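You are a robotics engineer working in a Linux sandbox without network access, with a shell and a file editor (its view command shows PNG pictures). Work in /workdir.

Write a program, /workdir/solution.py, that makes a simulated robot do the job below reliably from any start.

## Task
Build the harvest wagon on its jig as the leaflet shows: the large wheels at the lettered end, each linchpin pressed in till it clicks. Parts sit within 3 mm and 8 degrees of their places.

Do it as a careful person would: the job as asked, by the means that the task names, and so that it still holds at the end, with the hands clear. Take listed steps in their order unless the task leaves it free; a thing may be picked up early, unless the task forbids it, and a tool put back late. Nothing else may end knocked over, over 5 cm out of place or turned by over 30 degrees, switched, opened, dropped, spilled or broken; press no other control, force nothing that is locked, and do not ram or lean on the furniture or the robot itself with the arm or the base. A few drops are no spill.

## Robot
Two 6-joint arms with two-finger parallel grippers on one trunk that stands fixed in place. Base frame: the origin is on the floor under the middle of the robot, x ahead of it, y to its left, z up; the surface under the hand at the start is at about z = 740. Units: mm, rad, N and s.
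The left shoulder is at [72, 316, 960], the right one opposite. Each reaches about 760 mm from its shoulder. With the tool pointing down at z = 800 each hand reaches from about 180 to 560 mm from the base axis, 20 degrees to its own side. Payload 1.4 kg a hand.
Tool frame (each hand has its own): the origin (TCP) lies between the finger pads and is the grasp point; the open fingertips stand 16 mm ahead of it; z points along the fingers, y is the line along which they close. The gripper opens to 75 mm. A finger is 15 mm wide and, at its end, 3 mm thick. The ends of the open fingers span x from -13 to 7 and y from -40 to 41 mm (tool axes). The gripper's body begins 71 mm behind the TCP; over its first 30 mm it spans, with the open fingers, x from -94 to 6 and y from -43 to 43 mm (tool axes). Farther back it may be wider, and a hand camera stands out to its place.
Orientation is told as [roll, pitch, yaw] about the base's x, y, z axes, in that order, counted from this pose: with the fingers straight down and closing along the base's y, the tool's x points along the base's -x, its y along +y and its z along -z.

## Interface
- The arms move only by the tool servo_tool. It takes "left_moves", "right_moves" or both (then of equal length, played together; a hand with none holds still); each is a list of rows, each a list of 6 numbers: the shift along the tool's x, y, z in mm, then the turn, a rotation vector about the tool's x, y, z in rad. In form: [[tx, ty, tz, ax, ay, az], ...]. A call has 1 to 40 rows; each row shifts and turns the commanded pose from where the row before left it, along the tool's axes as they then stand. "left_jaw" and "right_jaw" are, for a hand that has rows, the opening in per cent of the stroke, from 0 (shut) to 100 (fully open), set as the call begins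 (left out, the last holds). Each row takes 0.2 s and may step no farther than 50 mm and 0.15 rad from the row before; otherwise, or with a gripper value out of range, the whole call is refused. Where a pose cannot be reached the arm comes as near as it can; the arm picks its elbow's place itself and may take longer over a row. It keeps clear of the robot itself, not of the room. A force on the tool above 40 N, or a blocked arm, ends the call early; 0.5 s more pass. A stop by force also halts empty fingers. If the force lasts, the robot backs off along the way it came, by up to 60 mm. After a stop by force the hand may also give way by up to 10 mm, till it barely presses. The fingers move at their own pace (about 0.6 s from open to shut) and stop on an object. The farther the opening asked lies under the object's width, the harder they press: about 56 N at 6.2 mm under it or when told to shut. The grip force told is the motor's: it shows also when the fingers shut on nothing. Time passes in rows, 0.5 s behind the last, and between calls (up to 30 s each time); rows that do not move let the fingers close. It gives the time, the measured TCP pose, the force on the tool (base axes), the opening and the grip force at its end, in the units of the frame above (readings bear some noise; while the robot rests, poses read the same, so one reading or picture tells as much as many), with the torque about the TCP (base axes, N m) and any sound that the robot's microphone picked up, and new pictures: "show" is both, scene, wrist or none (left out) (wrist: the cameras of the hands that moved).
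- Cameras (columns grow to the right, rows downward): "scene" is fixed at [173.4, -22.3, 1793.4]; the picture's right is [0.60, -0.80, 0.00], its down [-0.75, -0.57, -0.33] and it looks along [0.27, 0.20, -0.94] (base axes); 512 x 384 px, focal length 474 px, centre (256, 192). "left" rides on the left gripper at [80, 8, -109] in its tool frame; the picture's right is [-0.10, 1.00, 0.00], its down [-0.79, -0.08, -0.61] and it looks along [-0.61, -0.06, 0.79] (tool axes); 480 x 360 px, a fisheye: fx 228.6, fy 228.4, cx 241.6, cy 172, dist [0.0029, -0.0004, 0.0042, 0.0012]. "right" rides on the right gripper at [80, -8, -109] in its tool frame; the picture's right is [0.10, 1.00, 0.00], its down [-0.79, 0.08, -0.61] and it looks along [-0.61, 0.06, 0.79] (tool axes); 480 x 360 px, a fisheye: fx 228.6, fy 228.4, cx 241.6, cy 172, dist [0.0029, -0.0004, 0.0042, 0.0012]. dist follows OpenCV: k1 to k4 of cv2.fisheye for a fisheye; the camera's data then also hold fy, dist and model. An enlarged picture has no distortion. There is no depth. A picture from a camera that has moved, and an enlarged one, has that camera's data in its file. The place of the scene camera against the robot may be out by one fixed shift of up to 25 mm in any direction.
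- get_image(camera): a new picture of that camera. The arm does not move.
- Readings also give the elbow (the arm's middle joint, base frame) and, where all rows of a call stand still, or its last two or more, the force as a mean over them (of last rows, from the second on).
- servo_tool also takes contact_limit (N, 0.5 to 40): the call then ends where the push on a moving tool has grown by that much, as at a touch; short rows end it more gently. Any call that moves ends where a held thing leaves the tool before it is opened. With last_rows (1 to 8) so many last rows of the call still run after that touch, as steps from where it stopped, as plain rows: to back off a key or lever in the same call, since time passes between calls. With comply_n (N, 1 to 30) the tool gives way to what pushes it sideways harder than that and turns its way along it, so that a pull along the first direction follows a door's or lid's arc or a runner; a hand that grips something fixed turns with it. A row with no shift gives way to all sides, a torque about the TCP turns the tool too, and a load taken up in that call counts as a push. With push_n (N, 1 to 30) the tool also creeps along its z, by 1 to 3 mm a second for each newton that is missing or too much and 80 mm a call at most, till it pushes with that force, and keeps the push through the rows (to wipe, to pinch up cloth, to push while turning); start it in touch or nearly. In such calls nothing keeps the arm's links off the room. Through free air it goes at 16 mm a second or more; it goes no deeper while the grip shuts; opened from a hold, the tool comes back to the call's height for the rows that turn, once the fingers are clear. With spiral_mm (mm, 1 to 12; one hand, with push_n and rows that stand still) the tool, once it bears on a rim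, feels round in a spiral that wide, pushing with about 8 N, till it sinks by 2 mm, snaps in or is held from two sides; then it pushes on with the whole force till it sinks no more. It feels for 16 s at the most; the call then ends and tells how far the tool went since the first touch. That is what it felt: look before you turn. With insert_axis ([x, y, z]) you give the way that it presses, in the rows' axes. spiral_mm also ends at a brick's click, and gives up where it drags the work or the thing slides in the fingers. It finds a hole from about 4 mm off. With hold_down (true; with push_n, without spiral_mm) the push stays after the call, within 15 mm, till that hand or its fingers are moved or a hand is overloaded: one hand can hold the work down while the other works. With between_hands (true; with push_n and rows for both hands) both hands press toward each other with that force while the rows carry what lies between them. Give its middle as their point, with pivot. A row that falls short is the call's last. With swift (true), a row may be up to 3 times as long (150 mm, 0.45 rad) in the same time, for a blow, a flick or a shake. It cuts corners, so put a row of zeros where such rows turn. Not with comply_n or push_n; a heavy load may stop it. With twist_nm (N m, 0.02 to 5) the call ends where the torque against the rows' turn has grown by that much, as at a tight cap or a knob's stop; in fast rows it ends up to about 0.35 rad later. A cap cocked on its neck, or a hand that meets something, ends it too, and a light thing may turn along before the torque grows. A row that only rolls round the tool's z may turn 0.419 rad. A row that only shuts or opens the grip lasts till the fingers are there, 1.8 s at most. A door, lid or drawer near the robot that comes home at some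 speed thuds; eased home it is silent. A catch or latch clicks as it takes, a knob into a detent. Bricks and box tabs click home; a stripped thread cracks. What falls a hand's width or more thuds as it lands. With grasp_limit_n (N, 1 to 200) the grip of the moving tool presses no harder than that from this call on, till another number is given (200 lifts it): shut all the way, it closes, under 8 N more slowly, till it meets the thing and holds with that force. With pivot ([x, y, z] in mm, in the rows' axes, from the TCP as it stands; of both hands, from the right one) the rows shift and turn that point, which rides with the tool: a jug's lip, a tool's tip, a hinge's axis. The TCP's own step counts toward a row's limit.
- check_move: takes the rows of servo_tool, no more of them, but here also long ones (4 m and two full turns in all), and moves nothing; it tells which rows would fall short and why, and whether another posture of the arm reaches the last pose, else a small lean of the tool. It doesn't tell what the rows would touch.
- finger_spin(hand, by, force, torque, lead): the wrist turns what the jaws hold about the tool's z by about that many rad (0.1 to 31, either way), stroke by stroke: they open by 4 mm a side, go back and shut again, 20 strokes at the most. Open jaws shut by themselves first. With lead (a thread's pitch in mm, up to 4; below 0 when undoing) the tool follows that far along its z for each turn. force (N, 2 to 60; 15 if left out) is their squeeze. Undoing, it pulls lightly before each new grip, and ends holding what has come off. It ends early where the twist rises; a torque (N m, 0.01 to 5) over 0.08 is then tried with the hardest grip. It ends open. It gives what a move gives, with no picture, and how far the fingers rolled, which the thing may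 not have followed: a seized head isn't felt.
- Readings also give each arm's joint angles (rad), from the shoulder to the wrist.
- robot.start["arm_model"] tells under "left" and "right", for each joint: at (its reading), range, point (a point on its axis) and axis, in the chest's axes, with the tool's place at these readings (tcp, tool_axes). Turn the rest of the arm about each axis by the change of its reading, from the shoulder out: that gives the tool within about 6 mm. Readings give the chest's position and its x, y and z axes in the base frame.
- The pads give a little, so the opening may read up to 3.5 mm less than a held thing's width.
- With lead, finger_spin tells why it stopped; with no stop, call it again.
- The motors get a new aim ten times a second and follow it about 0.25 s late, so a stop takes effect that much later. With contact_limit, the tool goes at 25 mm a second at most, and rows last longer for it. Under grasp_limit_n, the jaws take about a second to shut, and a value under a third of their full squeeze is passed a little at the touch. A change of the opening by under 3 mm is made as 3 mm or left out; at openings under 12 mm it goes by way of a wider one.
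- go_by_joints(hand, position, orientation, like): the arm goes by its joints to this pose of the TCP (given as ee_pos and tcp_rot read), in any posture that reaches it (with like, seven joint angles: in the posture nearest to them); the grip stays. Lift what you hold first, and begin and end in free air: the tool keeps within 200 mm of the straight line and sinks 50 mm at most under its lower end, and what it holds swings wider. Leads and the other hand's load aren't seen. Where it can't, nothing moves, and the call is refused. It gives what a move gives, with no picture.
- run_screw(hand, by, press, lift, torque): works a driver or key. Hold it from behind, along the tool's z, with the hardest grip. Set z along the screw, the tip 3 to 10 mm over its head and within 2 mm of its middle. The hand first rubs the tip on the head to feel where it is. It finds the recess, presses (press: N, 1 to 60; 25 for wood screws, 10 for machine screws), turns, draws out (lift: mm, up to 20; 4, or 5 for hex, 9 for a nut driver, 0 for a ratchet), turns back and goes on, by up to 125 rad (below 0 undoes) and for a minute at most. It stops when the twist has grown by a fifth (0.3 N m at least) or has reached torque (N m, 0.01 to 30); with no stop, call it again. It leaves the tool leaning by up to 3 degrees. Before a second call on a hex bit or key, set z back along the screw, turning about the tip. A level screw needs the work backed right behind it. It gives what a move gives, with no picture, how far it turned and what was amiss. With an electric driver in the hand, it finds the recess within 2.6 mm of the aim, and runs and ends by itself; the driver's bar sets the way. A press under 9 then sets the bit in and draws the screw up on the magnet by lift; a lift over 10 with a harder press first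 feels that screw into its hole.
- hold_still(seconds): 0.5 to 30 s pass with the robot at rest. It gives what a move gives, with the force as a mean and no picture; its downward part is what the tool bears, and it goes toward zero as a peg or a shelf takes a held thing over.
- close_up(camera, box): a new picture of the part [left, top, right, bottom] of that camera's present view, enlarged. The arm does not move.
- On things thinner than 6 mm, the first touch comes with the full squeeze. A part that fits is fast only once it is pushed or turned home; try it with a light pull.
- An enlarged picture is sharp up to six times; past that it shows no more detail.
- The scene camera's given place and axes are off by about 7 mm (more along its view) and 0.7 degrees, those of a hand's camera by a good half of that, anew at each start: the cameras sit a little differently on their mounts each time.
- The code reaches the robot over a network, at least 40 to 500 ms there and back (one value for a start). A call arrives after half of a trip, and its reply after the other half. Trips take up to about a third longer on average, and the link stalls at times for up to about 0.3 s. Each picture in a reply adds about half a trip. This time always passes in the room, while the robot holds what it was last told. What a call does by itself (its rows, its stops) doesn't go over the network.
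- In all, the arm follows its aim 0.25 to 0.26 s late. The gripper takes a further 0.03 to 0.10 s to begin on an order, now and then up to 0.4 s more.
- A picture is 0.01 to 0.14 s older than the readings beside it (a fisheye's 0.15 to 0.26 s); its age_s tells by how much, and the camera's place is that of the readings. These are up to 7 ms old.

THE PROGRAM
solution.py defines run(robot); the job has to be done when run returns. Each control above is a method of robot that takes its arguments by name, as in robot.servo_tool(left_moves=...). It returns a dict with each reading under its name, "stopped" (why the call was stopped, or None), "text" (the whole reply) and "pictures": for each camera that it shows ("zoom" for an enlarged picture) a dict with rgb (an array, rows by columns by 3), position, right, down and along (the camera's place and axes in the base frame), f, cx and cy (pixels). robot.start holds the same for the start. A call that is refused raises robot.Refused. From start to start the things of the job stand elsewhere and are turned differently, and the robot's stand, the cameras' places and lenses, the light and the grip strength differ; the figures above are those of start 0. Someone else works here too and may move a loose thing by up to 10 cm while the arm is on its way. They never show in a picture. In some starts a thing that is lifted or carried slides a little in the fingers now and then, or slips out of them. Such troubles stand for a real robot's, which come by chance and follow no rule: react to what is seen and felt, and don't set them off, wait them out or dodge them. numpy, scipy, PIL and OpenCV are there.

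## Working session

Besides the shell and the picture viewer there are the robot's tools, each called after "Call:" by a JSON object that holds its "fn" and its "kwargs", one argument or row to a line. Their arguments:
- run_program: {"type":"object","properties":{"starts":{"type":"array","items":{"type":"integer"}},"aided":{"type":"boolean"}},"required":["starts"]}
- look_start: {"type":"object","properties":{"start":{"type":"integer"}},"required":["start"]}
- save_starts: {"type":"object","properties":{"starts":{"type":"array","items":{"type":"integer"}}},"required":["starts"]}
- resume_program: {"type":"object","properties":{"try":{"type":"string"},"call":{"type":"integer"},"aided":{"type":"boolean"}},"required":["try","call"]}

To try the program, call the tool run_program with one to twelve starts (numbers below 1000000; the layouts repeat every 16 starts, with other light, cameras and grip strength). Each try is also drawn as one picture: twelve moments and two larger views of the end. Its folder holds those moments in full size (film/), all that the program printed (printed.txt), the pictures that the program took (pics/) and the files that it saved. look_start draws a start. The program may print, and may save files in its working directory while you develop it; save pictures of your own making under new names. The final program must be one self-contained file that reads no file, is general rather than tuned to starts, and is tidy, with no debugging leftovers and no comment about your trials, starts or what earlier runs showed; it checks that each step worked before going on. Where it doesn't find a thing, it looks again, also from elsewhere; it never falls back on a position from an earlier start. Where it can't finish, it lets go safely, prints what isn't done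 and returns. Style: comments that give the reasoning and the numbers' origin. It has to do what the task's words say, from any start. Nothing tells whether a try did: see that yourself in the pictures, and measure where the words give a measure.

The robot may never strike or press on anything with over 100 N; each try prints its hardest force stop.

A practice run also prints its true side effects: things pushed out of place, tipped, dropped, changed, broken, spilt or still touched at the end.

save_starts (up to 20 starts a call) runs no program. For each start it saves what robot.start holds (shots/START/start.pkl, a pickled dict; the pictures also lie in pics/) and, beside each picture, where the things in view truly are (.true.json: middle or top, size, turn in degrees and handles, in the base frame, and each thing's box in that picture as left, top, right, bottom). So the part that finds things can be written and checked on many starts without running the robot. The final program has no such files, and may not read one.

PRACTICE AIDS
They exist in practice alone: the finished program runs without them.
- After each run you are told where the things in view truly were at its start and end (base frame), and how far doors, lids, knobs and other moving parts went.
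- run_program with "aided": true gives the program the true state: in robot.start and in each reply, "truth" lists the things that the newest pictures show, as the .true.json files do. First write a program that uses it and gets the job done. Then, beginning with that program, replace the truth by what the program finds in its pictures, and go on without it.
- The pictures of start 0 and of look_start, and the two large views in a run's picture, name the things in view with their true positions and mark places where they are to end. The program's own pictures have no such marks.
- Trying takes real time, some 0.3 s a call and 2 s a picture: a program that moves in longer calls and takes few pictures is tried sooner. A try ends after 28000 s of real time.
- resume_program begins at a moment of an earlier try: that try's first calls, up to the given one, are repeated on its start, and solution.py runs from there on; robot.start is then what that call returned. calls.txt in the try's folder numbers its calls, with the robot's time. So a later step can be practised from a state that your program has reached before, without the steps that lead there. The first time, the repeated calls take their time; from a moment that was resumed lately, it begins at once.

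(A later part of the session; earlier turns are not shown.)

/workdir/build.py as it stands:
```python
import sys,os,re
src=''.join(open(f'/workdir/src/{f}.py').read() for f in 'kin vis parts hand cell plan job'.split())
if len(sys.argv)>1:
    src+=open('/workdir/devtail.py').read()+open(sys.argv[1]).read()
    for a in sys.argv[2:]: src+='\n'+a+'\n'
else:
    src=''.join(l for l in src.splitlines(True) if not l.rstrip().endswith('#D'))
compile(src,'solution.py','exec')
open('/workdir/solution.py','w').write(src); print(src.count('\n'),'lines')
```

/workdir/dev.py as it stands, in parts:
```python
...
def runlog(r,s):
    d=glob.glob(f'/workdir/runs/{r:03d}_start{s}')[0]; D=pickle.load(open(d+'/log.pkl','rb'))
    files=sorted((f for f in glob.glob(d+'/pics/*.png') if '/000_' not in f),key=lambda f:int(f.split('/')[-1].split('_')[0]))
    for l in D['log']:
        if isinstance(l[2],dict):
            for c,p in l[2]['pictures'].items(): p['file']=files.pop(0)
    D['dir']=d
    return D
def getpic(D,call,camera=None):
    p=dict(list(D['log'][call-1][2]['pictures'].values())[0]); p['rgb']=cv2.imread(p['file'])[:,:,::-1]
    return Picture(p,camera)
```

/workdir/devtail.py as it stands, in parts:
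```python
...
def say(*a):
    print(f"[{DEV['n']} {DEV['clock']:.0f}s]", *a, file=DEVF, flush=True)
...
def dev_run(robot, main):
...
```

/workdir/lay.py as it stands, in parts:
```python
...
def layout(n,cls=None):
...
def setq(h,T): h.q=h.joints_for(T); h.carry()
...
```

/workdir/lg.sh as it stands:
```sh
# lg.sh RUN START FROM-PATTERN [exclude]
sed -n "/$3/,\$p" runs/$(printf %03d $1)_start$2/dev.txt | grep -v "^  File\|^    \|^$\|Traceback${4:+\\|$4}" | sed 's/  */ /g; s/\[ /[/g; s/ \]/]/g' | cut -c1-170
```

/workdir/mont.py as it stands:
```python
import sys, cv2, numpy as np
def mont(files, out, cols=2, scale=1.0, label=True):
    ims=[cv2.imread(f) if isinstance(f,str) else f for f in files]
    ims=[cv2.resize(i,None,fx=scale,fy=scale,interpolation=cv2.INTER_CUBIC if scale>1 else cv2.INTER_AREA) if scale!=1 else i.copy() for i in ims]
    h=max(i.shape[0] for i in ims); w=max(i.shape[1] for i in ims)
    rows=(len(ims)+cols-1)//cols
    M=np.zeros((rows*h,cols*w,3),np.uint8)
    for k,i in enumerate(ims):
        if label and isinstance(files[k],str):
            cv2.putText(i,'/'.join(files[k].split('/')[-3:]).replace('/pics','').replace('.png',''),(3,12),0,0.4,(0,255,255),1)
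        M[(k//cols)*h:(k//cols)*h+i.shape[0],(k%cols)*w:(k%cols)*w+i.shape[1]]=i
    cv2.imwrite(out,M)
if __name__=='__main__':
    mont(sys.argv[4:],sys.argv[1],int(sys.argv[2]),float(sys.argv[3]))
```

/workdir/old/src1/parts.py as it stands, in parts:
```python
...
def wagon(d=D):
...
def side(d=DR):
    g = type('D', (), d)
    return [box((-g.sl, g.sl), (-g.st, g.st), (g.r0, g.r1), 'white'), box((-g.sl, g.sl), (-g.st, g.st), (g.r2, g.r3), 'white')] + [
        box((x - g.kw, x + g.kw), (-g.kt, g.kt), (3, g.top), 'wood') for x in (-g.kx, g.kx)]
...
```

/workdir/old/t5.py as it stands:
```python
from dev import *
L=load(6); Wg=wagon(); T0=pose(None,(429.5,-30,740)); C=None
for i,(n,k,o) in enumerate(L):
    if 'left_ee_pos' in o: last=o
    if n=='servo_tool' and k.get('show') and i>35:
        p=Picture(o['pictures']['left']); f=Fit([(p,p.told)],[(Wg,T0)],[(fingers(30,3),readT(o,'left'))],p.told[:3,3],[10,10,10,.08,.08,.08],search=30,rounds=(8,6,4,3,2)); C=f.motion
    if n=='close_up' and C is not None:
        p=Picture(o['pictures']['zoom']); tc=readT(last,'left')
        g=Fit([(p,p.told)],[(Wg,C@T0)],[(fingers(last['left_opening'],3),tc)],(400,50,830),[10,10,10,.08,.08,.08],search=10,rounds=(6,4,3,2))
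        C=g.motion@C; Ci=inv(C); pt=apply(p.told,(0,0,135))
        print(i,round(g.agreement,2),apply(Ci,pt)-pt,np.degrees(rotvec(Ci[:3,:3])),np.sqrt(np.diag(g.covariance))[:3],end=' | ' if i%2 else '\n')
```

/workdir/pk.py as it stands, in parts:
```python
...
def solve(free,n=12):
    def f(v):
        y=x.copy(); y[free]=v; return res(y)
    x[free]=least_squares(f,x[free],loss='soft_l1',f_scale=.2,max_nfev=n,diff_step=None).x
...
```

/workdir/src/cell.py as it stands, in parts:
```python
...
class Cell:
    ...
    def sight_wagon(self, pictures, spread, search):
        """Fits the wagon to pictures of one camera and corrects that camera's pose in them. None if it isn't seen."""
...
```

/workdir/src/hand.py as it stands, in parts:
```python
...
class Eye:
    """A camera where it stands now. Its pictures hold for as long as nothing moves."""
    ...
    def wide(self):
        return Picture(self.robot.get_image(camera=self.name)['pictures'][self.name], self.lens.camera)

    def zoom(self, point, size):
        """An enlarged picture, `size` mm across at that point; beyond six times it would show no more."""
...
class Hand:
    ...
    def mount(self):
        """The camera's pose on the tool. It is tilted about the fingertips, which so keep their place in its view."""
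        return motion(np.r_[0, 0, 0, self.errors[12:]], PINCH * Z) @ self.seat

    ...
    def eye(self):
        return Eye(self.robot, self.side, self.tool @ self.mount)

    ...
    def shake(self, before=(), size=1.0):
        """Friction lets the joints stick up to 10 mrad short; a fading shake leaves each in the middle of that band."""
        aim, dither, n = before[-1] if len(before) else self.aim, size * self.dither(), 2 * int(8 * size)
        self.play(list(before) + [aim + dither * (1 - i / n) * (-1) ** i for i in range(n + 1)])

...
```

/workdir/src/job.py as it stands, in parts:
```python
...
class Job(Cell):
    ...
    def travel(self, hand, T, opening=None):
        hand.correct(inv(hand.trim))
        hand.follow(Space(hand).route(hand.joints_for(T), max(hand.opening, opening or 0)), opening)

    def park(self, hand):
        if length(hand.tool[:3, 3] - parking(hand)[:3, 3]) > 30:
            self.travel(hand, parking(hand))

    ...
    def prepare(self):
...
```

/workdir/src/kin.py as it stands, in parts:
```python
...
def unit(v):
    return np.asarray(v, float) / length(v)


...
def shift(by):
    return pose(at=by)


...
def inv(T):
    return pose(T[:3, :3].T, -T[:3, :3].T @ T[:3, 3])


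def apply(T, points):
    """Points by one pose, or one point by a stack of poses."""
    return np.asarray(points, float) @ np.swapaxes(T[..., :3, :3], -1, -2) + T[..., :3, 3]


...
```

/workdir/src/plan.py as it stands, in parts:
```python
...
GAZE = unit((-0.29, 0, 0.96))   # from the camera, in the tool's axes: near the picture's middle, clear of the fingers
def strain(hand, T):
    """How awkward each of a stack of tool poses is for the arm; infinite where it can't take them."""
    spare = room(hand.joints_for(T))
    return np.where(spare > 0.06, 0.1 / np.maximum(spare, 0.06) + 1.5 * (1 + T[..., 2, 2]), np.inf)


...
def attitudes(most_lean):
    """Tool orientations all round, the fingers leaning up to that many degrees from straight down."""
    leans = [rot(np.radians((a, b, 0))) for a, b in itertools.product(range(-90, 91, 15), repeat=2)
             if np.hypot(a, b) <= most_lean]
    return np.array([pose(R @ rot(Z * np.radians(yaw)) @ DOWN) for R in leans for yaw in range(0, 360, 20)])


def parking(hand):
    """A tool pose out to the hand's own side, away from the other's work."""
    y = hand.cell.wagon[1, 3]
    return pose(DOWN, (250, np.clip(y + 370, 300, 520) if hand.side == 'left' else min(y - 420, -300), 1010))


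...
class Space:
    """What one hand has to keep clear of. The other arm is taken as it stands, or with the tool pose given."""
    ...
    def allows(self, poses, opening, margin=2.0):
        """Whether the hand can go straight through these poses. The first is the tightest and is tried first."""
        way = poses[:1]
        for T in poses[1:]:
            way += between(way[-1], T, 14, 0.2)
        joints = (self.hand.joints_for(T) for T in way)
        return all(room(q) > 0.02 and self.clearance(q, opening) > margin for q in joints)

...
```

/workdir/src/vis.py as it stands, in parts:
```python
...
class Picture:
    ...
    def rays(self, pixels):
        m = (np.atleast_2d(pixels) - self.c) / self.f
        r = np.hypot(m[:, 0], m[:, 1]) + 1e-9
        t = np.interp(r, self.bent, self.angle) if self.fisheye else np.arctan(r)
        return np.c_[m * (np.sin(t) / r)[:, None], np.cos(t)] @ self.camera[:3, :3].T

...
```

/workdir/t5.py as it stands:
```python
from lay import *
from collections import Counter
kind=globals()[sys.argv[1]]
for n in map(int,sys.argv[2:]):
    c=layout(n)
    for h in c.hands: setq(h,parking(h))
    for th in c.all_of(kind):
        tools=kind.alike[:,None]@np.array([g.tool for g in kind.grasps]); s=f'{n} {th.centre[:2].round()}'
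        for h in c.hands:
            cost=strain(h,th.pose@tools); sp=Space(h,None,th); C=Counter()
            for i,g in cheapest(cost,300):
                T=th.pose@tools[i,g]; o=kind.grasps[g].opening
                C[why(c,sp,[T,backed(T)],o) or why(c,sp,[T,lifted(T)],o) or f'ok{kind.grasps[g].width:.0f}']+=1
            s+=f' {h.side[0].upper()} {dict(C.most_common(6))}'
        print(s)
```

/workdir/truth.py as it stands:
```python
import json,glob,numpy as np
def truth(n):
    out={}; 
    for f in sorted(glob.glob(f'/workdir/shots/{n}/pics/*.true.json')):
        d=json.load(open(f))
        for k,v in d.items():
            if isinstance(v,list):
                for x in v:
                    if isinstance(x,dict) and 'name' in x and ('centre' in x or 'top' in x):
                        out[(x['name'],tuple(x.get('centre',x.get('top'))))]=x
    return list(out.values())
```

View /workdir/v/a.png

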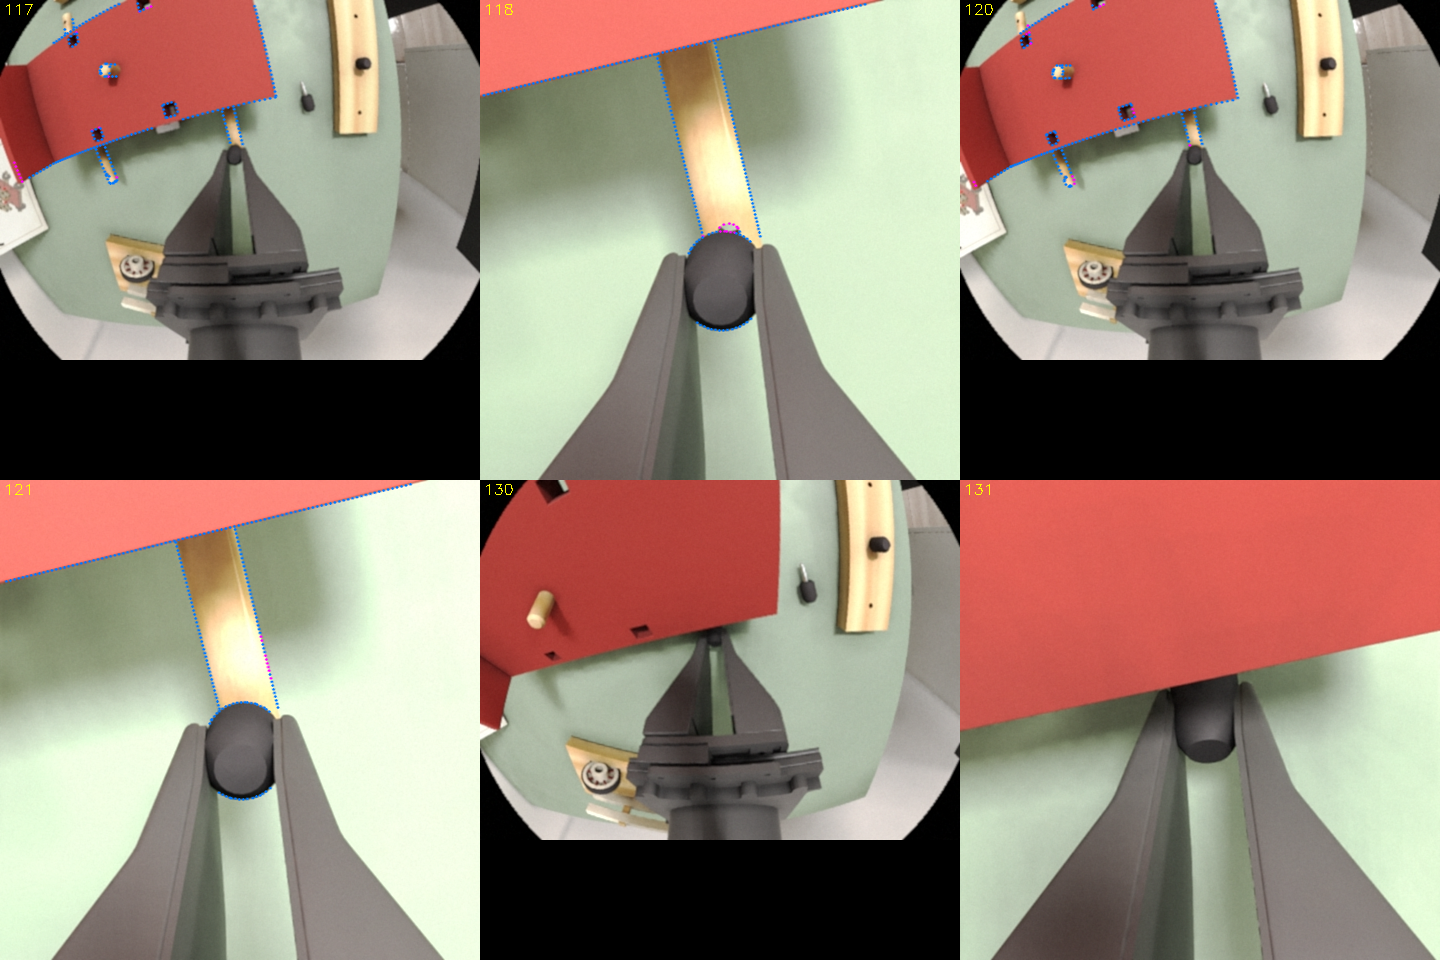

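View /workdir/runs/018_start0/film.png

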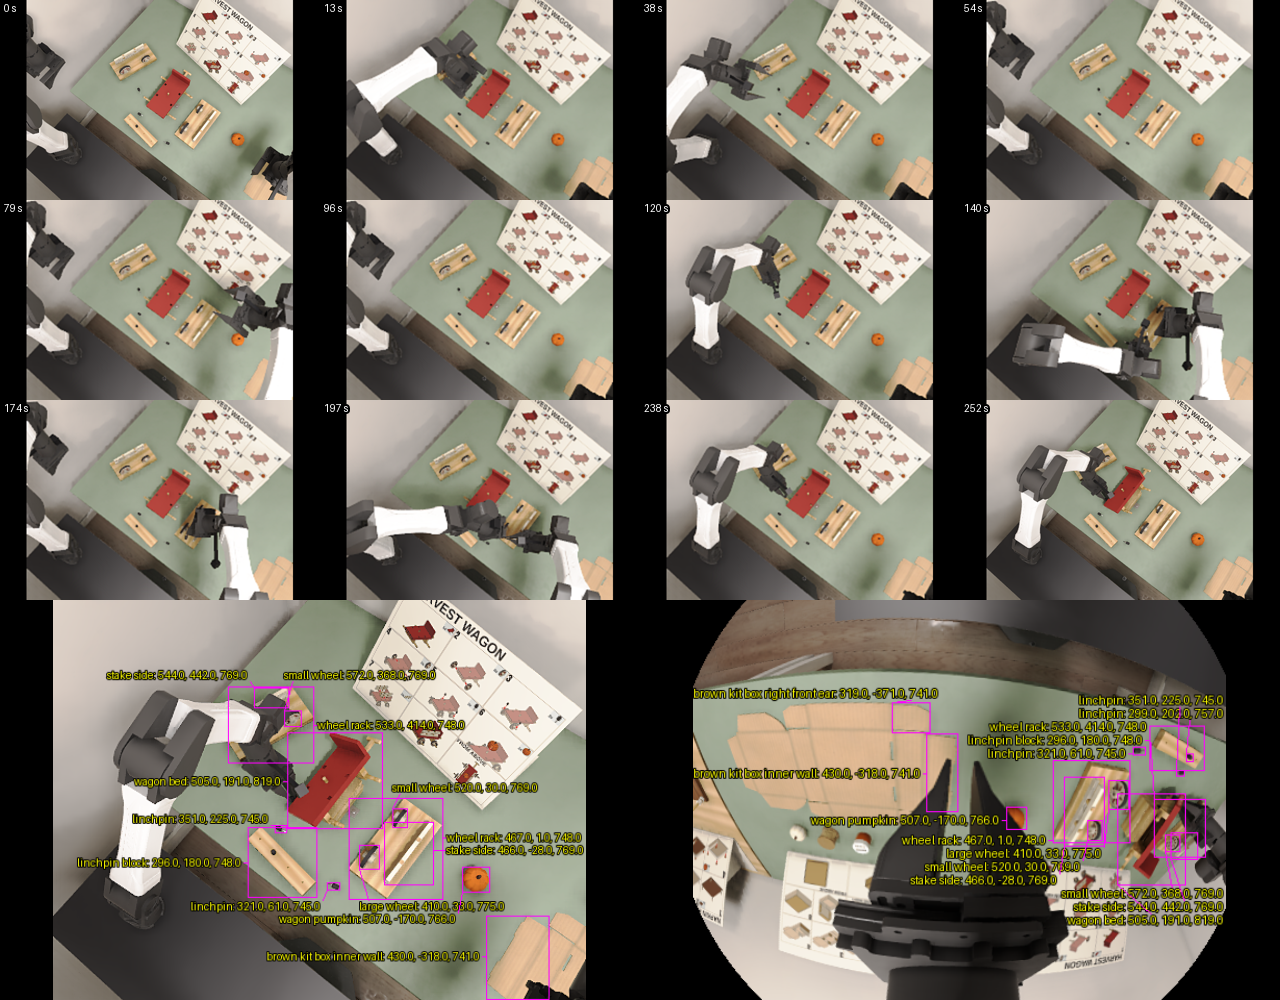

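```bash
cd /workdir; ls runs/018_start0/film runs/018_start0 pics | head -60; cat > e_jig.py <<'E'
def main(job):
    job.prepare()
    h=job.hands[0]; job.park(job.hands[1]); P=apply(job.wagon,(0,0,40)); space=Space(h)
    poses=np.concatenate([shift(P)@attitudes(90)@shift(-h.mount[:3,3]-d*GAZE) for d in (220,260,300,340)])
    poses=poses[np.isfinite(strain(h,poses))]; cams=(poses@h.mount)[:,:3,3]-P; d=cams/np.linalg.norm(cams,axis=1)[:,None]
    for want in ((0,1,.1),(-1,0,.1),(-.7,.7,.1),(0,-1,.1)):
        for i in np.argsort(-d@unit(want))[:600]:
            if space.allows([poses[i]],75,22):
                try: job.travel(h,poses[i])
                except Trouble as e: continue
                h.shake(size=.6); say('view',d[i]); e=h.eye(); w=e.wide(); job.sight_wagon([w],(10,10,10,.03,.03,.03),15); Eye(job.robot,'left',w.camera).zoom(P,190); break
def run(robot): dev_run(robot,main)
E
python3 build.py e_jig.py
```

```text
pics:

runs/018_start0:
calls.txt
dev.txt
film
film.png
log.pkl
pics
printed.txt
solution.py

runs/018_start0/film:
00_0s.png
01_13s.png
02_38s.png
03_54s.png
04_79s.png
05_96s.png
06_120s.png
07_140s.png
08_174s.png
09_197s.png
10_238s.png
11_252s.png
1574 lines
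```

Call:
{"fn": "run_program", "kwargs": {
  "starts": [0]
}}

```text
start 0: the program ran to its end; ended at 129 s after 83 calls; force stops 0; side effects: none; picture: runs/019_start0/film.png
truly, at the start (base frame, mm): large wheel middle [469.0, 406.0, 775.0], turned 160.0 degrees; small wheel middle [572.0, 368.0, 769.0], turned -20.0 degrees; stake side middle [544.0, 442.0, 769.0], turned -110.0 degrees; large wheel middle [410.0, 33.0, 775.0], turned 178.0 degrees; small wheel middle [520.0, 30.0, 769.0], turned -2.0 degrees; stake side middle [466.0, -28.0, 769.0], turned -92.0 degrees; wagon pumpkin middle [507.0, -170.0, 766.0], turned -131.0 degrees; linchpin middle [299.0, 202.0, 757.0], turned -98.0 degrees; linchpin middle [436.0, 300.0, 745.0], turned -118.0 degrees; linchpin middle [351.0, 225.0, 745.0], turned -82.0 degrees; linchpin middle [321.0, 61.0, 745.0], turned 103.0 degrees; brown kit box inner wall middle [430.0, -318.0, 741.0], turned to 0.0 degrees (shut 90.0, open 0.0); brown kit box wall top middle [430.0, -345.0, 741.0], turned to -0.0 degrees (shut 90.0, open 0.0); brown kit box front wall middle [430.0, -373.0, 741.0], turned to -0.0 degrees (shut 90.0, open 0.0); brown kit box right front ear middle [319.0, -371.0, 741.0], turned to -0.0 degrees (shut 90.0, open 0.0); brown kit box left front ear middle [541.0, -371.0, 741.0], turned to -0.0 degrees (shut 90.0, open 0.0)
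truly, at the end (base frame, mm): large wheel middle [469.0, 406.0, 775.0], turned 160.0 degrees; small wheel middle [572.0, 368.0, 769.0], turned -20.0 degrees; stake side middle [544.0, 442.0, 769.0], turned -110.0 degrees; large wheel middle [410.0, 33.0, 775.0], turned 178.0 degrees; small wheel middle [520.0, 30.0, 769.0], turned -2.0 degrees; stake side middle [466.0, -28.0, 769.0], turned -92.0 degrees; wagon pumpkin middle [507.0, -170.0, 766.0], turned -131.0 degrees; linchpin middle [299.0, 202.0, 757.0], turned -98.0 degrees; linchpin middle [436.0, 300.0, 745.0], turned -118.0 degrees; linchpin middle [351.0, 225.0, 745.0], turned -82.0 degrees; linchpin middle [321.0, 61.0, 745.0], turned 103.0 degrees; wagon bed middle [508.0, 170.0, 805.0], turned -90.0 degrees; wheel rack middle [467.0, 1.0, 748.0], turned -92.0 degrees; linchpin block middle [296.0, 180.0, 748.0], turned -98.0 degrees; brown kit box right front ear middle [319.0, -371.0, 741.0], turned to -0.0 degrees (shut 90.0, open 0.0); brown kit box inner wall middle [430.0, -318.0, 741.0], turned to 0.0 degrees (shut 90.0, open 0.0)
truly, parts that move: brown kit box inner wall turns from 90 (shut) to 0 (open) degrees: 0 at the start, 0 to 0 on the way, 0 at the end; brown kit box wall top turns from 90 (shut) to 0 (open) degrees: -0 at the start, -0 to -0 on the way, -0 at the end; brown kit box front wall turns from 90 (shut) to 0 (open) degrees: -0 at the start, -0 to -0 on the way, -0 at the end; brown kit box right front ear turns from 90 (shut) to 0 (open) degrees: -0 at the start, -0 to -0 on the way, -0 at the end; brown kit box left front ear turns from 90 (shut) to 0 (open) degrees: -0 at the start, -0 to -0 on the way, -0 at the end; brown kit box right side turns from 90 (shut) to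 0 (open) degrees: 0 at the start, 0 to 0 on the way, 0 at the end
```

```bash
cd /workdir; ./lg.sh 19 0 ' view ' | tail -14
```

```text
[69 102s] view [-0.14 0.95 0.26]
[70 102s] fit WAGON sight_wagon pics [70] agree 0.78 n 106/172 move [-1.34 -0.91 0.32] [0.19 0. 0.17] sd [0.47 1.38 0.41]
[73 111s] view [-0.97 0. 0.23]
[74 111s] fit WAGON sight_wagon pics [74] agree 0.96 n 144/173 move [0.28 -0.36 1.02] [0.21 0.27 0.38] sd [0.73 0.76 0.57]
[77 118s] view [-0.71 0.68 0.17]
[78 118s] fit WAGON sight_wagon pics [78] agree 0.73 n 51/94 move [0.65 0.06 1.12] [0.17 -0.06 0.05] sd [2.14 2.43 0.97]
[81 129s] view [-0.51 -0.8 0.33]
[82 129s] fit WAGON sight_wagon pics [82] agree 0.89 n 140/164 move [-1.24 0.34 0.79] [-0.15 0.58 -0.05] sd [1.08 1.35 0.5]
[83 129s] real 82 cpu 13 pictures 56
```

```bash
cd /workdir; python3 ov.py 19 0 2 1.35 71p 75p 79p 83p; cp v/a.png v/b.png; python3 - <<'E'
import cv2
im=cv2.imread('/workdir/runs/018_start0/film/11_252s.png'); print(im.shape); h,w=im.shape[:2]
cv2.imwrite('/workdir/v/c.png',cv2.resize(im[int(h*.3):int(h*.65),int(w*.4):int(w*.72)],None,fx=5,fy=5,interpolation=cv2.INTER_CUBIC))
E
```

```text
4
(400, 640, 3)
```

View /workdir/v/b.png

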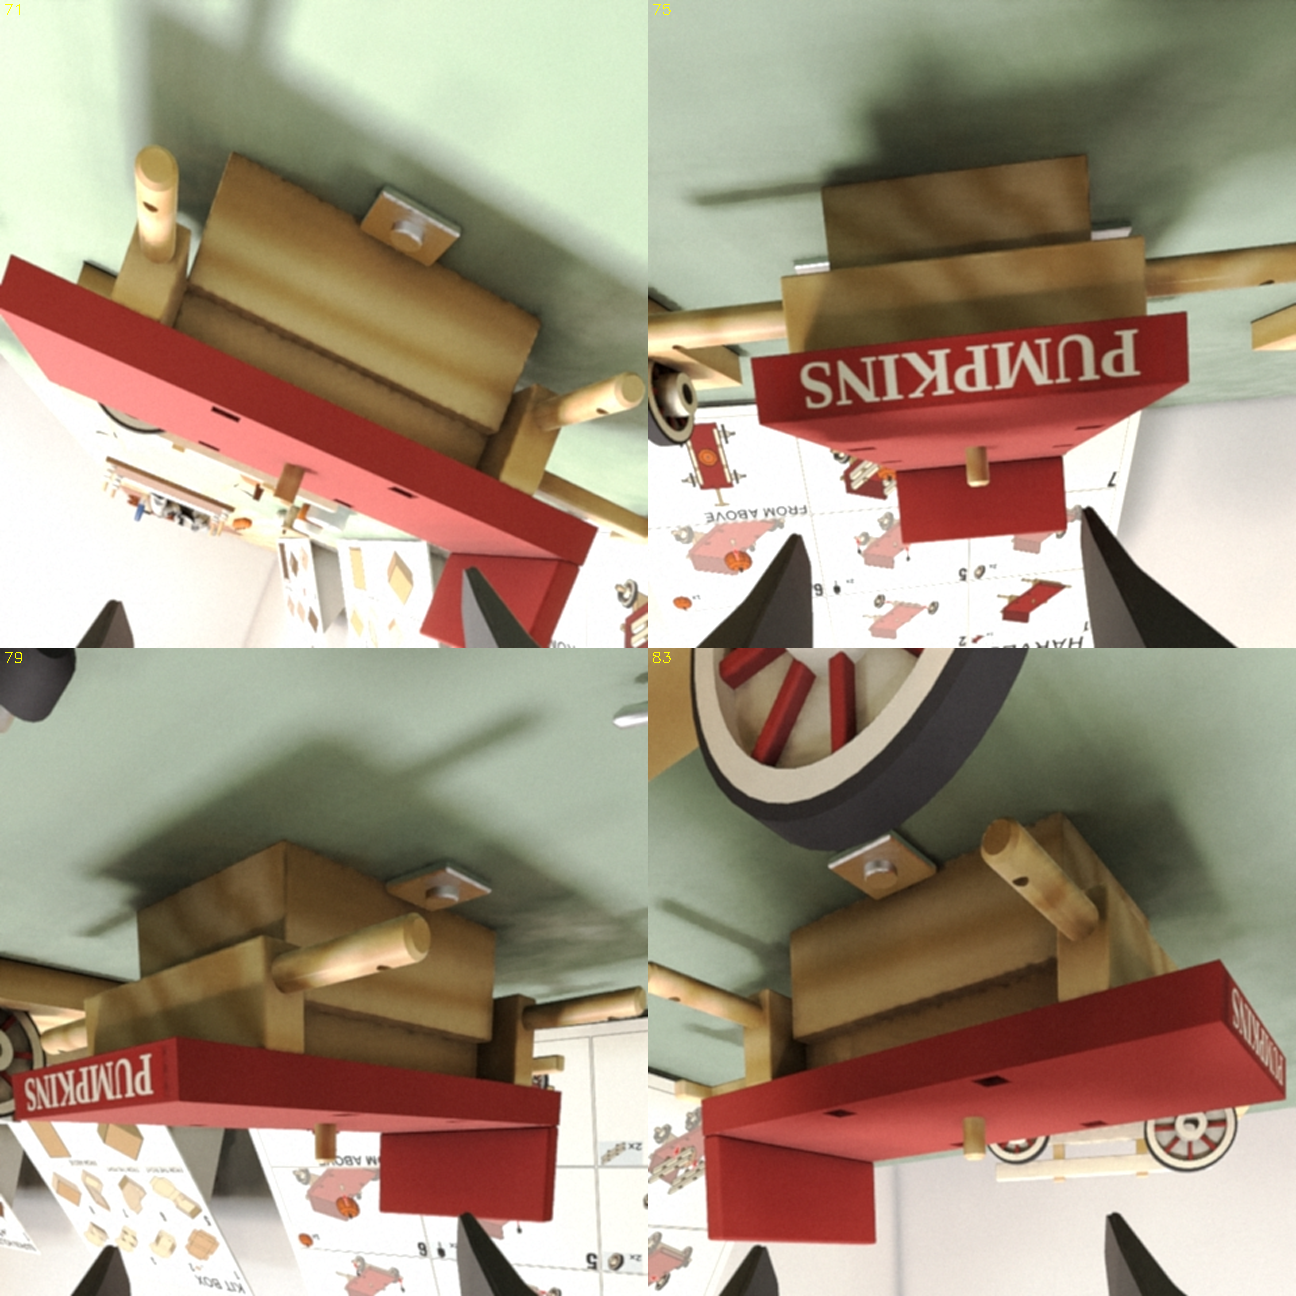

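View /workdir/v/c.png

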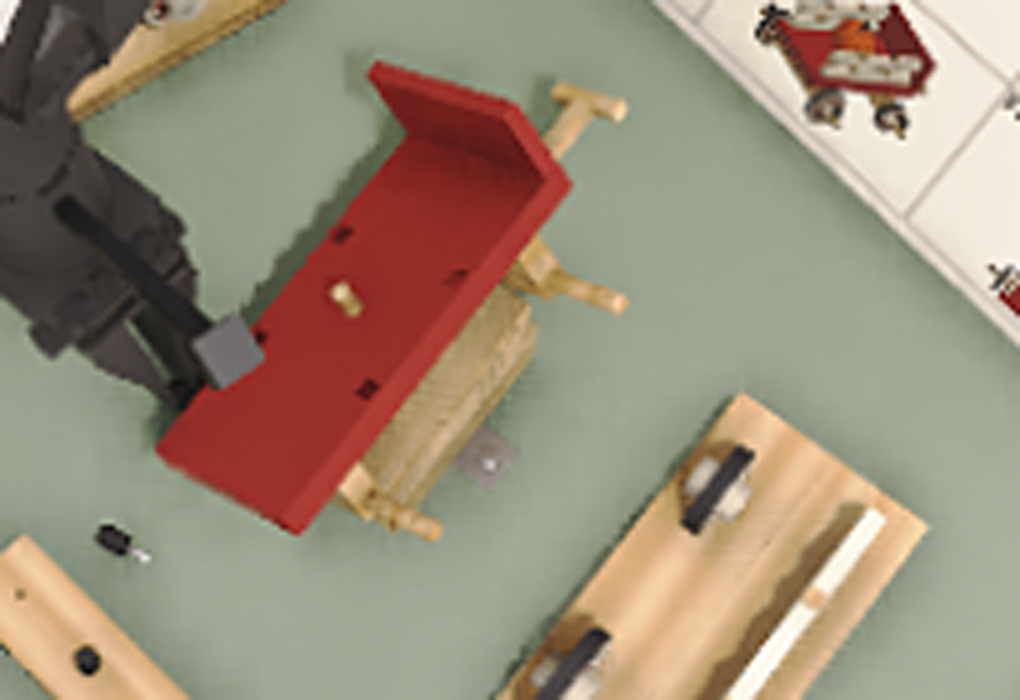

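```bash
cd /workdir; cat > t8.py <<'E'
from lay import *
D=runlog(19,0); W=D['snaps'][-1][1]['wagon']
def ray(call,u,v):
    p=getpic(D,call,D['cams'][call]); return apply(inv(W),p.camera[:3,3]), p.rays(np.array([u,v])/1.35-.5)[0]@W[:3,:3]
def on(call,u,v,ax,val):
    o,d=ray(call,u,v); return o+d*(val-o[ax])/d[ax]
def tri(*rs):
    A=sum(np.eye(3)-np.outer(d,d) for o,d in rs); b=sum((np.eye(3)-np.outer(d,d))@o for o,d in rs); return np.linalg.solve(A,b)
print('block foot',on(71,233,152,2,0),on(71,540,318,2,0),on(79,283,194,2,0),on(75,1087-648,155,2,0),on(75,823-648,187,2,0))
print('block top front',tri(ray(71,490,432),ray(79,493,394)), 'keel front',on(79,477,400,0,55),on(79,477,422,0,55),on(83,808-648,1045-648,0,55),on(83,808-648,1065-648,0,55))
print('keel/rear bolster',on(71,178,312,0,-55),on(71,478,465,0,55))
for n in range(16):
    c=layout(n); w=c.wagon[:3,3]; s=f'{n} {w[:2].round()} '
    for h in c.hands: setq(h,parking(h))
    A=attitudes(90); lean=np.degrees(np.arccos(np.clip(-A[:,2,2],-1,1)))
    for name,P in (('rl',(-62,76.5,56)),('rr',(-62,-76.5,56)),('fl',(62,76.5,50)),('fr',(62,-76.5,50)),('bedL',(-40,25,68)),('bedR',(-40,-25,68))):
        s+=name+':'
        for h in c.hands:
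            ok=np.isfinite(strain(h,shift(w+P)@A@shift(-16*Z))); s+=h.side[0].upper()+(f'{lean[ok].min():.0f}' if ok.any() else '--')
        s+=' '
    print(s)
E
python3 t8.py
```

```text
block foot [-52.71  34.89   0.  ] [52.07 35.78  0.  ] [-48.99  32.24   0.  ] [-51.92  36.22   0.  ] [-52.51 -35.13   0.  ]
block top front [48.71 40.08 40.41] keel front [55.   29.59 40.81] [55.   29.94 48.94] [ 55.   -26.24  37.34] [ 55.   -26.6   44.76]
keel/rear bolster [-55.     3.31  37.38] [55.   25.48 47.19]
0 [480. 171.] rl:L0R34 rr:L0R0 fl:L0R54 fr:L0R21 bedL:L0R21 bedR:L0R15 
1 [479. 220.] rl:L0R42 rr:L0R15 fl:L0R67 fr:L0R34 bedL:L0R34 bedR:L0R21 
2 [429. 169.] rl:L0R30 rr:L0R0 fl:L0R42 fr:L0R15 bedL:L0R21 bedR:L0R15 
3 [480. 169.] rl:L0R34 rr:L0R0 fl:L0R54 fr:L0R21 bedL:L0R21 bedR:L0R15 
4 [479. 270.] rl:L0R54 rr:L0R21 fl:L0R-- fr:L0R42 bedL:L0R42 bedR:L0R34 
5 [531. 171.] rl:L0R42 rr:L0R15 fl:L0R67 fr:L15R34 bedL:L0R34 bedR:L0R21 
6 [432. -27.] rl:L0R0 rr:L0R0 fl:L0R15 fr:L21R0 bedL:L0R0 bedR:L0R0 
7 [480. 222.] rl:L0R42 rr:L0R15 fl:L0R67 fr:L0R34 bedL:L0R34 bedR:L0R21 
8 [530. 270.] rl:L0R62 rr:L0R30 fl:L0R-- fr:L15R54 bedL:L0R54 bedR:L0R42 
9 [479.  70.] rl:L0R15 rr:L0R0 fl:L0R34 fr:L15R15 bedL:L0R15 bedR:L0R0 
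10 [480. 122.] rl:L0R21 rr:L0R0 fl:L0R42 fr:L15R15 bedL:L0R15 bedR:L0R15 
11 [530. 170.] rl:L0R42 rr:L0R15 fl:L0R64 fr:L15R34 bedL:L0R34 bedR:L0R21 
12 [431. -29.] rl:L0R0 rr:L0R0 fl:L0R15 fr:L21R0 bedL:L0R0 bedR:L0R0 
13 [429.  70.] rl:L0R15 rr:L0R0 fl:L0R21 fr:L0R0 bedL:L0R0 bedR:L0R0 
14 [579. 170.] rl:L0R42 rr:L0R21 fl:L15R-- fr:L21R42 bedL:L0R42 bedR:L0R34 
15 [430. 170.] rl:L0R30 rr:L0R0 fl:L0R42 fr:L0R15 bedL:L0R21 bedR:L0R15 
```

```bash
cd /workdir
python3 t5.py PIN 2 6 8 10 12 15 | cut -c1-330
```

```text
2 [312. 238.] L {'finger-pin block[0]@0': 166, 'link-large wheel[0]@0': 40, 'finger-wagon[0]@0': 30, 'link-stake side[0]@0': 12, 'finger-wagon[9]@0': 10, 'link-small wheel[0]@0': 8} R {'finger-pin block[0]@0': 112, 'finger-linchpin[0]@0': 64, 'palm-linchpin[0]@0': 41, 'link-large wheel[0]@0': 41, 'finger-wagon[0]@0': 19, 'palm-l
2 [231. 244.] L {'finger-room[0]@0': 129, 'finger-pin block[0]@0': 78, 'ok11': 18, 'link-large wheel[0]@0': 17, 'link-rack[0]@0': 15, 'ok3': 14} R {'finger-room[0]@0': 104, 'palm-linchpin[0]@0': 36, 'finger-linchpin[0]@0': 32, 'link-large wheel[0]@0': 28, 'finger-pin block[0]@0': 15, 'ok11': 2}
2 [210. 164.] L {'finger-room[0]@0': 142, 'finger-pin block[0]@0': 75, 'palm-cabinet[0]@0': 17, 'link-large wheel[0]@0': 15, 'palm-linchpin[0]@0': 13, 'palm-wagon[0]@0': 12} R {'finger-room[0]@0': 171, 'palm-wagon[0]@0': 30, 'finger-cabinet[0]@0': 21, 'finger-pin block[0]@0': 21, 'palm-cabinet[0]@0': 18, 'palm-large wheel[0]@0':
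2 [245. 108.] L {'finger-room[0]@0': 168, 'finger-pin block[0]@0': 44, 'palm-cabinet[0]@0': 19, 'finger-wagon[0]@0': 18, 'palm-large wheel[0]@0': 13, 'finger-large wheel[0]@0': 12} R {'finger-room[0]@0': 204, 'finger-large wheel[0]@0': 30, 'palm-cabinet[0]@0': 19, 'palm-large wheel[0]@0': 15, 'finger-wagon[0]@0': 12, 'finger-cab
6 [230. 120.] L {'finger-room[0]@0': 150, 'finger-large wheel[0]@0': 31, 'finger-stake side[0]@0': 25, 'palm-cabinet[0]@0': 24, 'finger-stake side[1]@0': 18, 'finger-cabinet[0]@0': 17} R {'finger-room[0]@0': 126, 'finger-large wheel[0]@0': 48, 'finger-linchpin[0]@0': 20, 'palm-cabinet[0]@0': 17, 'finger-linchpin[1]@0': 11, 'fing
6 [231.  79.] L {'finger-room[0]@0': 154, 'finger-large wheel[0]@0': 56, 'finger-pin block[0]@0': 35, 'palm-cabinet[0]@0': 19, 'palm-stake side[0]@0': 10, 'palm-large wheel[0]@0': 8} R {'finger-room[0]@0': 136, 'finger-pin block[0]@0': 64, 'palm-wagon[0]@0': 40, 'finger-cabinet[0]@0': 19, 'palm-cabinet[0]@0': 18, 'finger-linchpi
6 [216. -92.] L {'finger-room[0]@0': 134, 'finger-pin block[0]@0': 75, 'palm-cabinet[0]@0': 15, 'link-large wheel[0]@0': 4, 'finger-cabinet[0]@0': 3, 'link-large wheel[1]@0': 2} R {'finger-room[0]@0': 159, 'palm-large wheel[0]@0': 60, 'finger-pin block[0]@0': 38, 'finger-cabinet[0]@0': 26, 'palm-cabinet[0]@0': 15, 'link-wagon[0]
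6 [ 246. -161.] L {'finger-room[0]@0': 110, 'finger-pin block[0]@0': 94, 'palm-wagon[0]@0': 49, 'palm-cabinet[0]@0': 21, 'finger-linchpin[0]@0': 17, 'finger-cabinet[0]@0': 5} R {'finger-room[0]@0': 88, 'finger-large wheel[0]@0': 78, 'finger-pin block[0]@0': 63, 'palm-cabinet[0]@0': 18, 'finger-linchpin[0]@0': 14, 'palm-large whe
8 [331. 284.] L {'finger-pin block[0]@0': 126, 'finger-room[0]@0': 95, 'link-large wheel[0]@0': 47, 'ok11': 6, 'link-large wheel[1]@0': 6, 'link-stake side[0]@0': 6} R {'finger-room[0]@0': 134, 'finger-pin block[0]@0': 60, 'palm-linchpin[0]@0': 50, 'palm-linchpin[1]@0': 22, 'link-large wheel[1]@0': 13, 'link-large wheel[0]@0': 8
8 [410. 290.] L {'finger-pin block[0]@0': 115, 'finger-wagon[0]@0': 111, 'palm-large wheel[0]@0': 43, 'link-large wheel[0]@0': 14, 'ok3': 7, 'palm-rack[0]@0': 5} R {'palm-large wheel[0]@0': 89, 'palm-rack[0]@0': 56, 'finger-pin block[0]@0': 39, 'link-rack[0]@0': 28, 'palm-linchpin[0]@0': 21, 'finger-linchpin[0]@0': 16}
8 [342. 152.] L {'finger-room[0]@0': 155, 'finger-pin block[0]@0': 62, 'palm-linchpin[0]@0': 27, 'ok11': 16, 'finger-linchpin[1]@0': 11, 'palm-pin block[0]@0': 10} R {'finger-room[0]@0': 182, 'finger-large wheel[0]@0': 17, 'palm-large wheel[0]@0': 15, 'ok11': 4, 'ok3': 3, 'palm-stake side[0]@0': 2}
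10 [357. 167.] L {'finger-pin block[0]@0': 179, 'finger-wagon[0]@0': 46, 'link-large wheel[0]@0': 25, 'palm-large wheel[0]@0': 23, 'palm-linchpin[0]@0': 11, 'link-small wheel[0]@0': 9} R {'finger-pin block[0]@0': 176, 'finger-wagon[0]@0': 42, 'palm-linchpin[0]@0': 33, 'palm-large wheel[0]@0': 11, 'link-large wheel[0]@0': 11, 'li
10 [383. 235.] L {'finger-room[0]@0': 75, 'finger-wagon[0]@0': 68, 'finger-large wheel[0]@0': 53, 'finger-linchpin[0]@0': 25, 'finger-wagon[9]@0': 24, 'finger-pin block[0]@0': 13} R {'finger-pin block[0]@0': 69, 'finger-linchpin[0]@0': 63, 'finger-wagon[0]@0': 54, 'link-large wheel[0]@0': 34, 'finger-room[0]@0': 31, 'finger-wago
10 [261. 110.] L {'finger-room[0]@0': 181, 'finger-pin block[0]@0': 45, 'palm-cabinet[0]@0': 20, 'finger-linchpin[0]@0': 16, 'ok11': 13, 'ok3': 9} R {'finger-room[0]@0': 143, 'finger-pin block[0]@0': 30, 'palm-large wheel[0]@0': 24, 'palm-cabinet[0]@0': 10, 'link-large wheel[0]@0': 5, 'ok11': 4}
10 [267.  51.] L {'finger-room[0]@0': 163, 'finger-pin block[0]@0': 60, 'finger-large wheel[0]@0': 25, 'palm-linchpin[0]@0': 11, 'ok11': 10, 'ok3': 9} R {'finger-room[0]@0': 147, 'palm-large wheel[0]@0': 36, 'finger-large wheel[0]@0': 22, 'palm-stake side[1]@0': 13, 'ok11': 12, 'ok3': 11}
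12 [301. 138.] L {'finger-room[0]@0': 126, 'finger-large wheel[0]@0': 27, 'ok11': 23, 'ok3': 20, 'palm-wagon[0]@0': 16, 'palm-stake side[0]@0': 15} R {'finger-room[0]@0': 83, 'palm-pin block[0]@0': 57, 'finger-linchpin[0]@0': 22, 'palm-linchpin[0]@0': 20, 'palm-wagon[0]@0': 9, 'finger-pin block[0]@0': 9}
12 [224. 102.] L {'finger-room[0]@0': 211, 'finger-cabinet[0]@0': 17, 'palm-cabinet[0]@0': 16, 'link-wagon[0]@0': 16, 'link-large wheel[0]@0': 14, 'ok11': 8} R {'finger-room[0]@0': 172, 'finger-pin block[0]@0': 26, 'palm-cabinet[0]@0': 16, 'palm-linchpin[0]@0': 8, 'palm-large wheel[0]@0': 3, 'ok11': 2}
12 [ 232. -173.] L {'finger-room[0]@0': 141, 'palm-pin block[0]@0': 26, 'finger-pin block[0]@0': 22, 'palm-large wheel[0]@0': 6, 'ok11': 4, 'ok3': 3} R {'finger-room[0]@0': 141, 'finger-pin block[0]@0': 46, 'finger-large wheel[0]@0': 27, 'palm-large wheel[0]@0': 23, 'ok11': 18, 'ok3': 9}
12 [308.   2.] L {'finger-pin block[0]@0': 197, 'finger-wagon[0]@0': 37, 'palm-large wheel[0]@0': 11, 'link-large wheel[0]@0': 3, 'link-large wheel[1]@0': 2, 'link-linchpin[0]@0': 2} R {'finger-pin block[0]@0': 208, 'finger-wagon[0]@0': 62, 'palm-linchpin[0]@0': 9, 'link-large wheel[1]@0': 5, 'link-large wheel[0]@0': 5, 'palm-ra
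15 [228. 196.] L {'finger-pin block[0]@0': 121, 'finger-room[0]@0': 77, 'link-large wheel[0]@0': 40, 'finger-linchpin[0]@0': 22, 'palm-linchpin[0]@0': 10, 'palm-cabinet[0]@0': 9} R {'finger-room[0]@0': 126, 'finger-pin block[0]@0': 52, 'finger-linchpin[0]@0': 48, 'palm-wagon[0]@0': 17, 'palm-linchpin[1]@0': 11, 'palm-linchpin[0]
15 [305. 279.] L {'finger-room[0]@0': 88, 'finger-wagon[9]@0': 51, 'finger-wagon[0]@0': 44, 'palm-large wheel[0]@0': 42, 'finger-pin block[0]@0': 27, 'palm-wagon[0]@0': 8} R {'finger-pin block[0]@0': 78, 'palm-linchpin[0]@0': 60, 'finger-room[0]@0': 54, 'link-large wheel[0]@0': 27, 'finger-wagon[0]@0': 23, 'palm-wagon[0]@0': 18}
15 [234. 132.] L {'finger-pin block[0]@0': 202, 'finger-room[0]@0': 59, 'palm-cabinet[0]@0': 10, 'finger-cabinet[0]@0': 9, 'palm-linchpin[0]@0': 7, 'link-large wheel[0]@0': 4} R {'finger-pin block[0]@0': 97, 'finger-room[0]@0': 84, 'palm-large wheel[0]@0': 25, 'palm-cabinet[0]@0': 8, 'finger-linchpin[0]@0': 5, 'link-large wheel[
15 [311.  99.] L {'finger-pin block[0]@0': 142, 'finger-wagon[0]@0': 73, 'finger-large wheel[0]@0': 40, 'palm-large wheel[0]@0': 7, 'finger-room[0]@0': 6, 'finger-wagon[11]@0': 6} R {'finger-pin block[0]@0': 148, 'finger-large wheel[0]@0': 65, 'finger-linchpin[0]@0': 25, 'palm-large wheel[0]@0': 13, 'finger-wagon[0]@0': 12, 'ok3
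```

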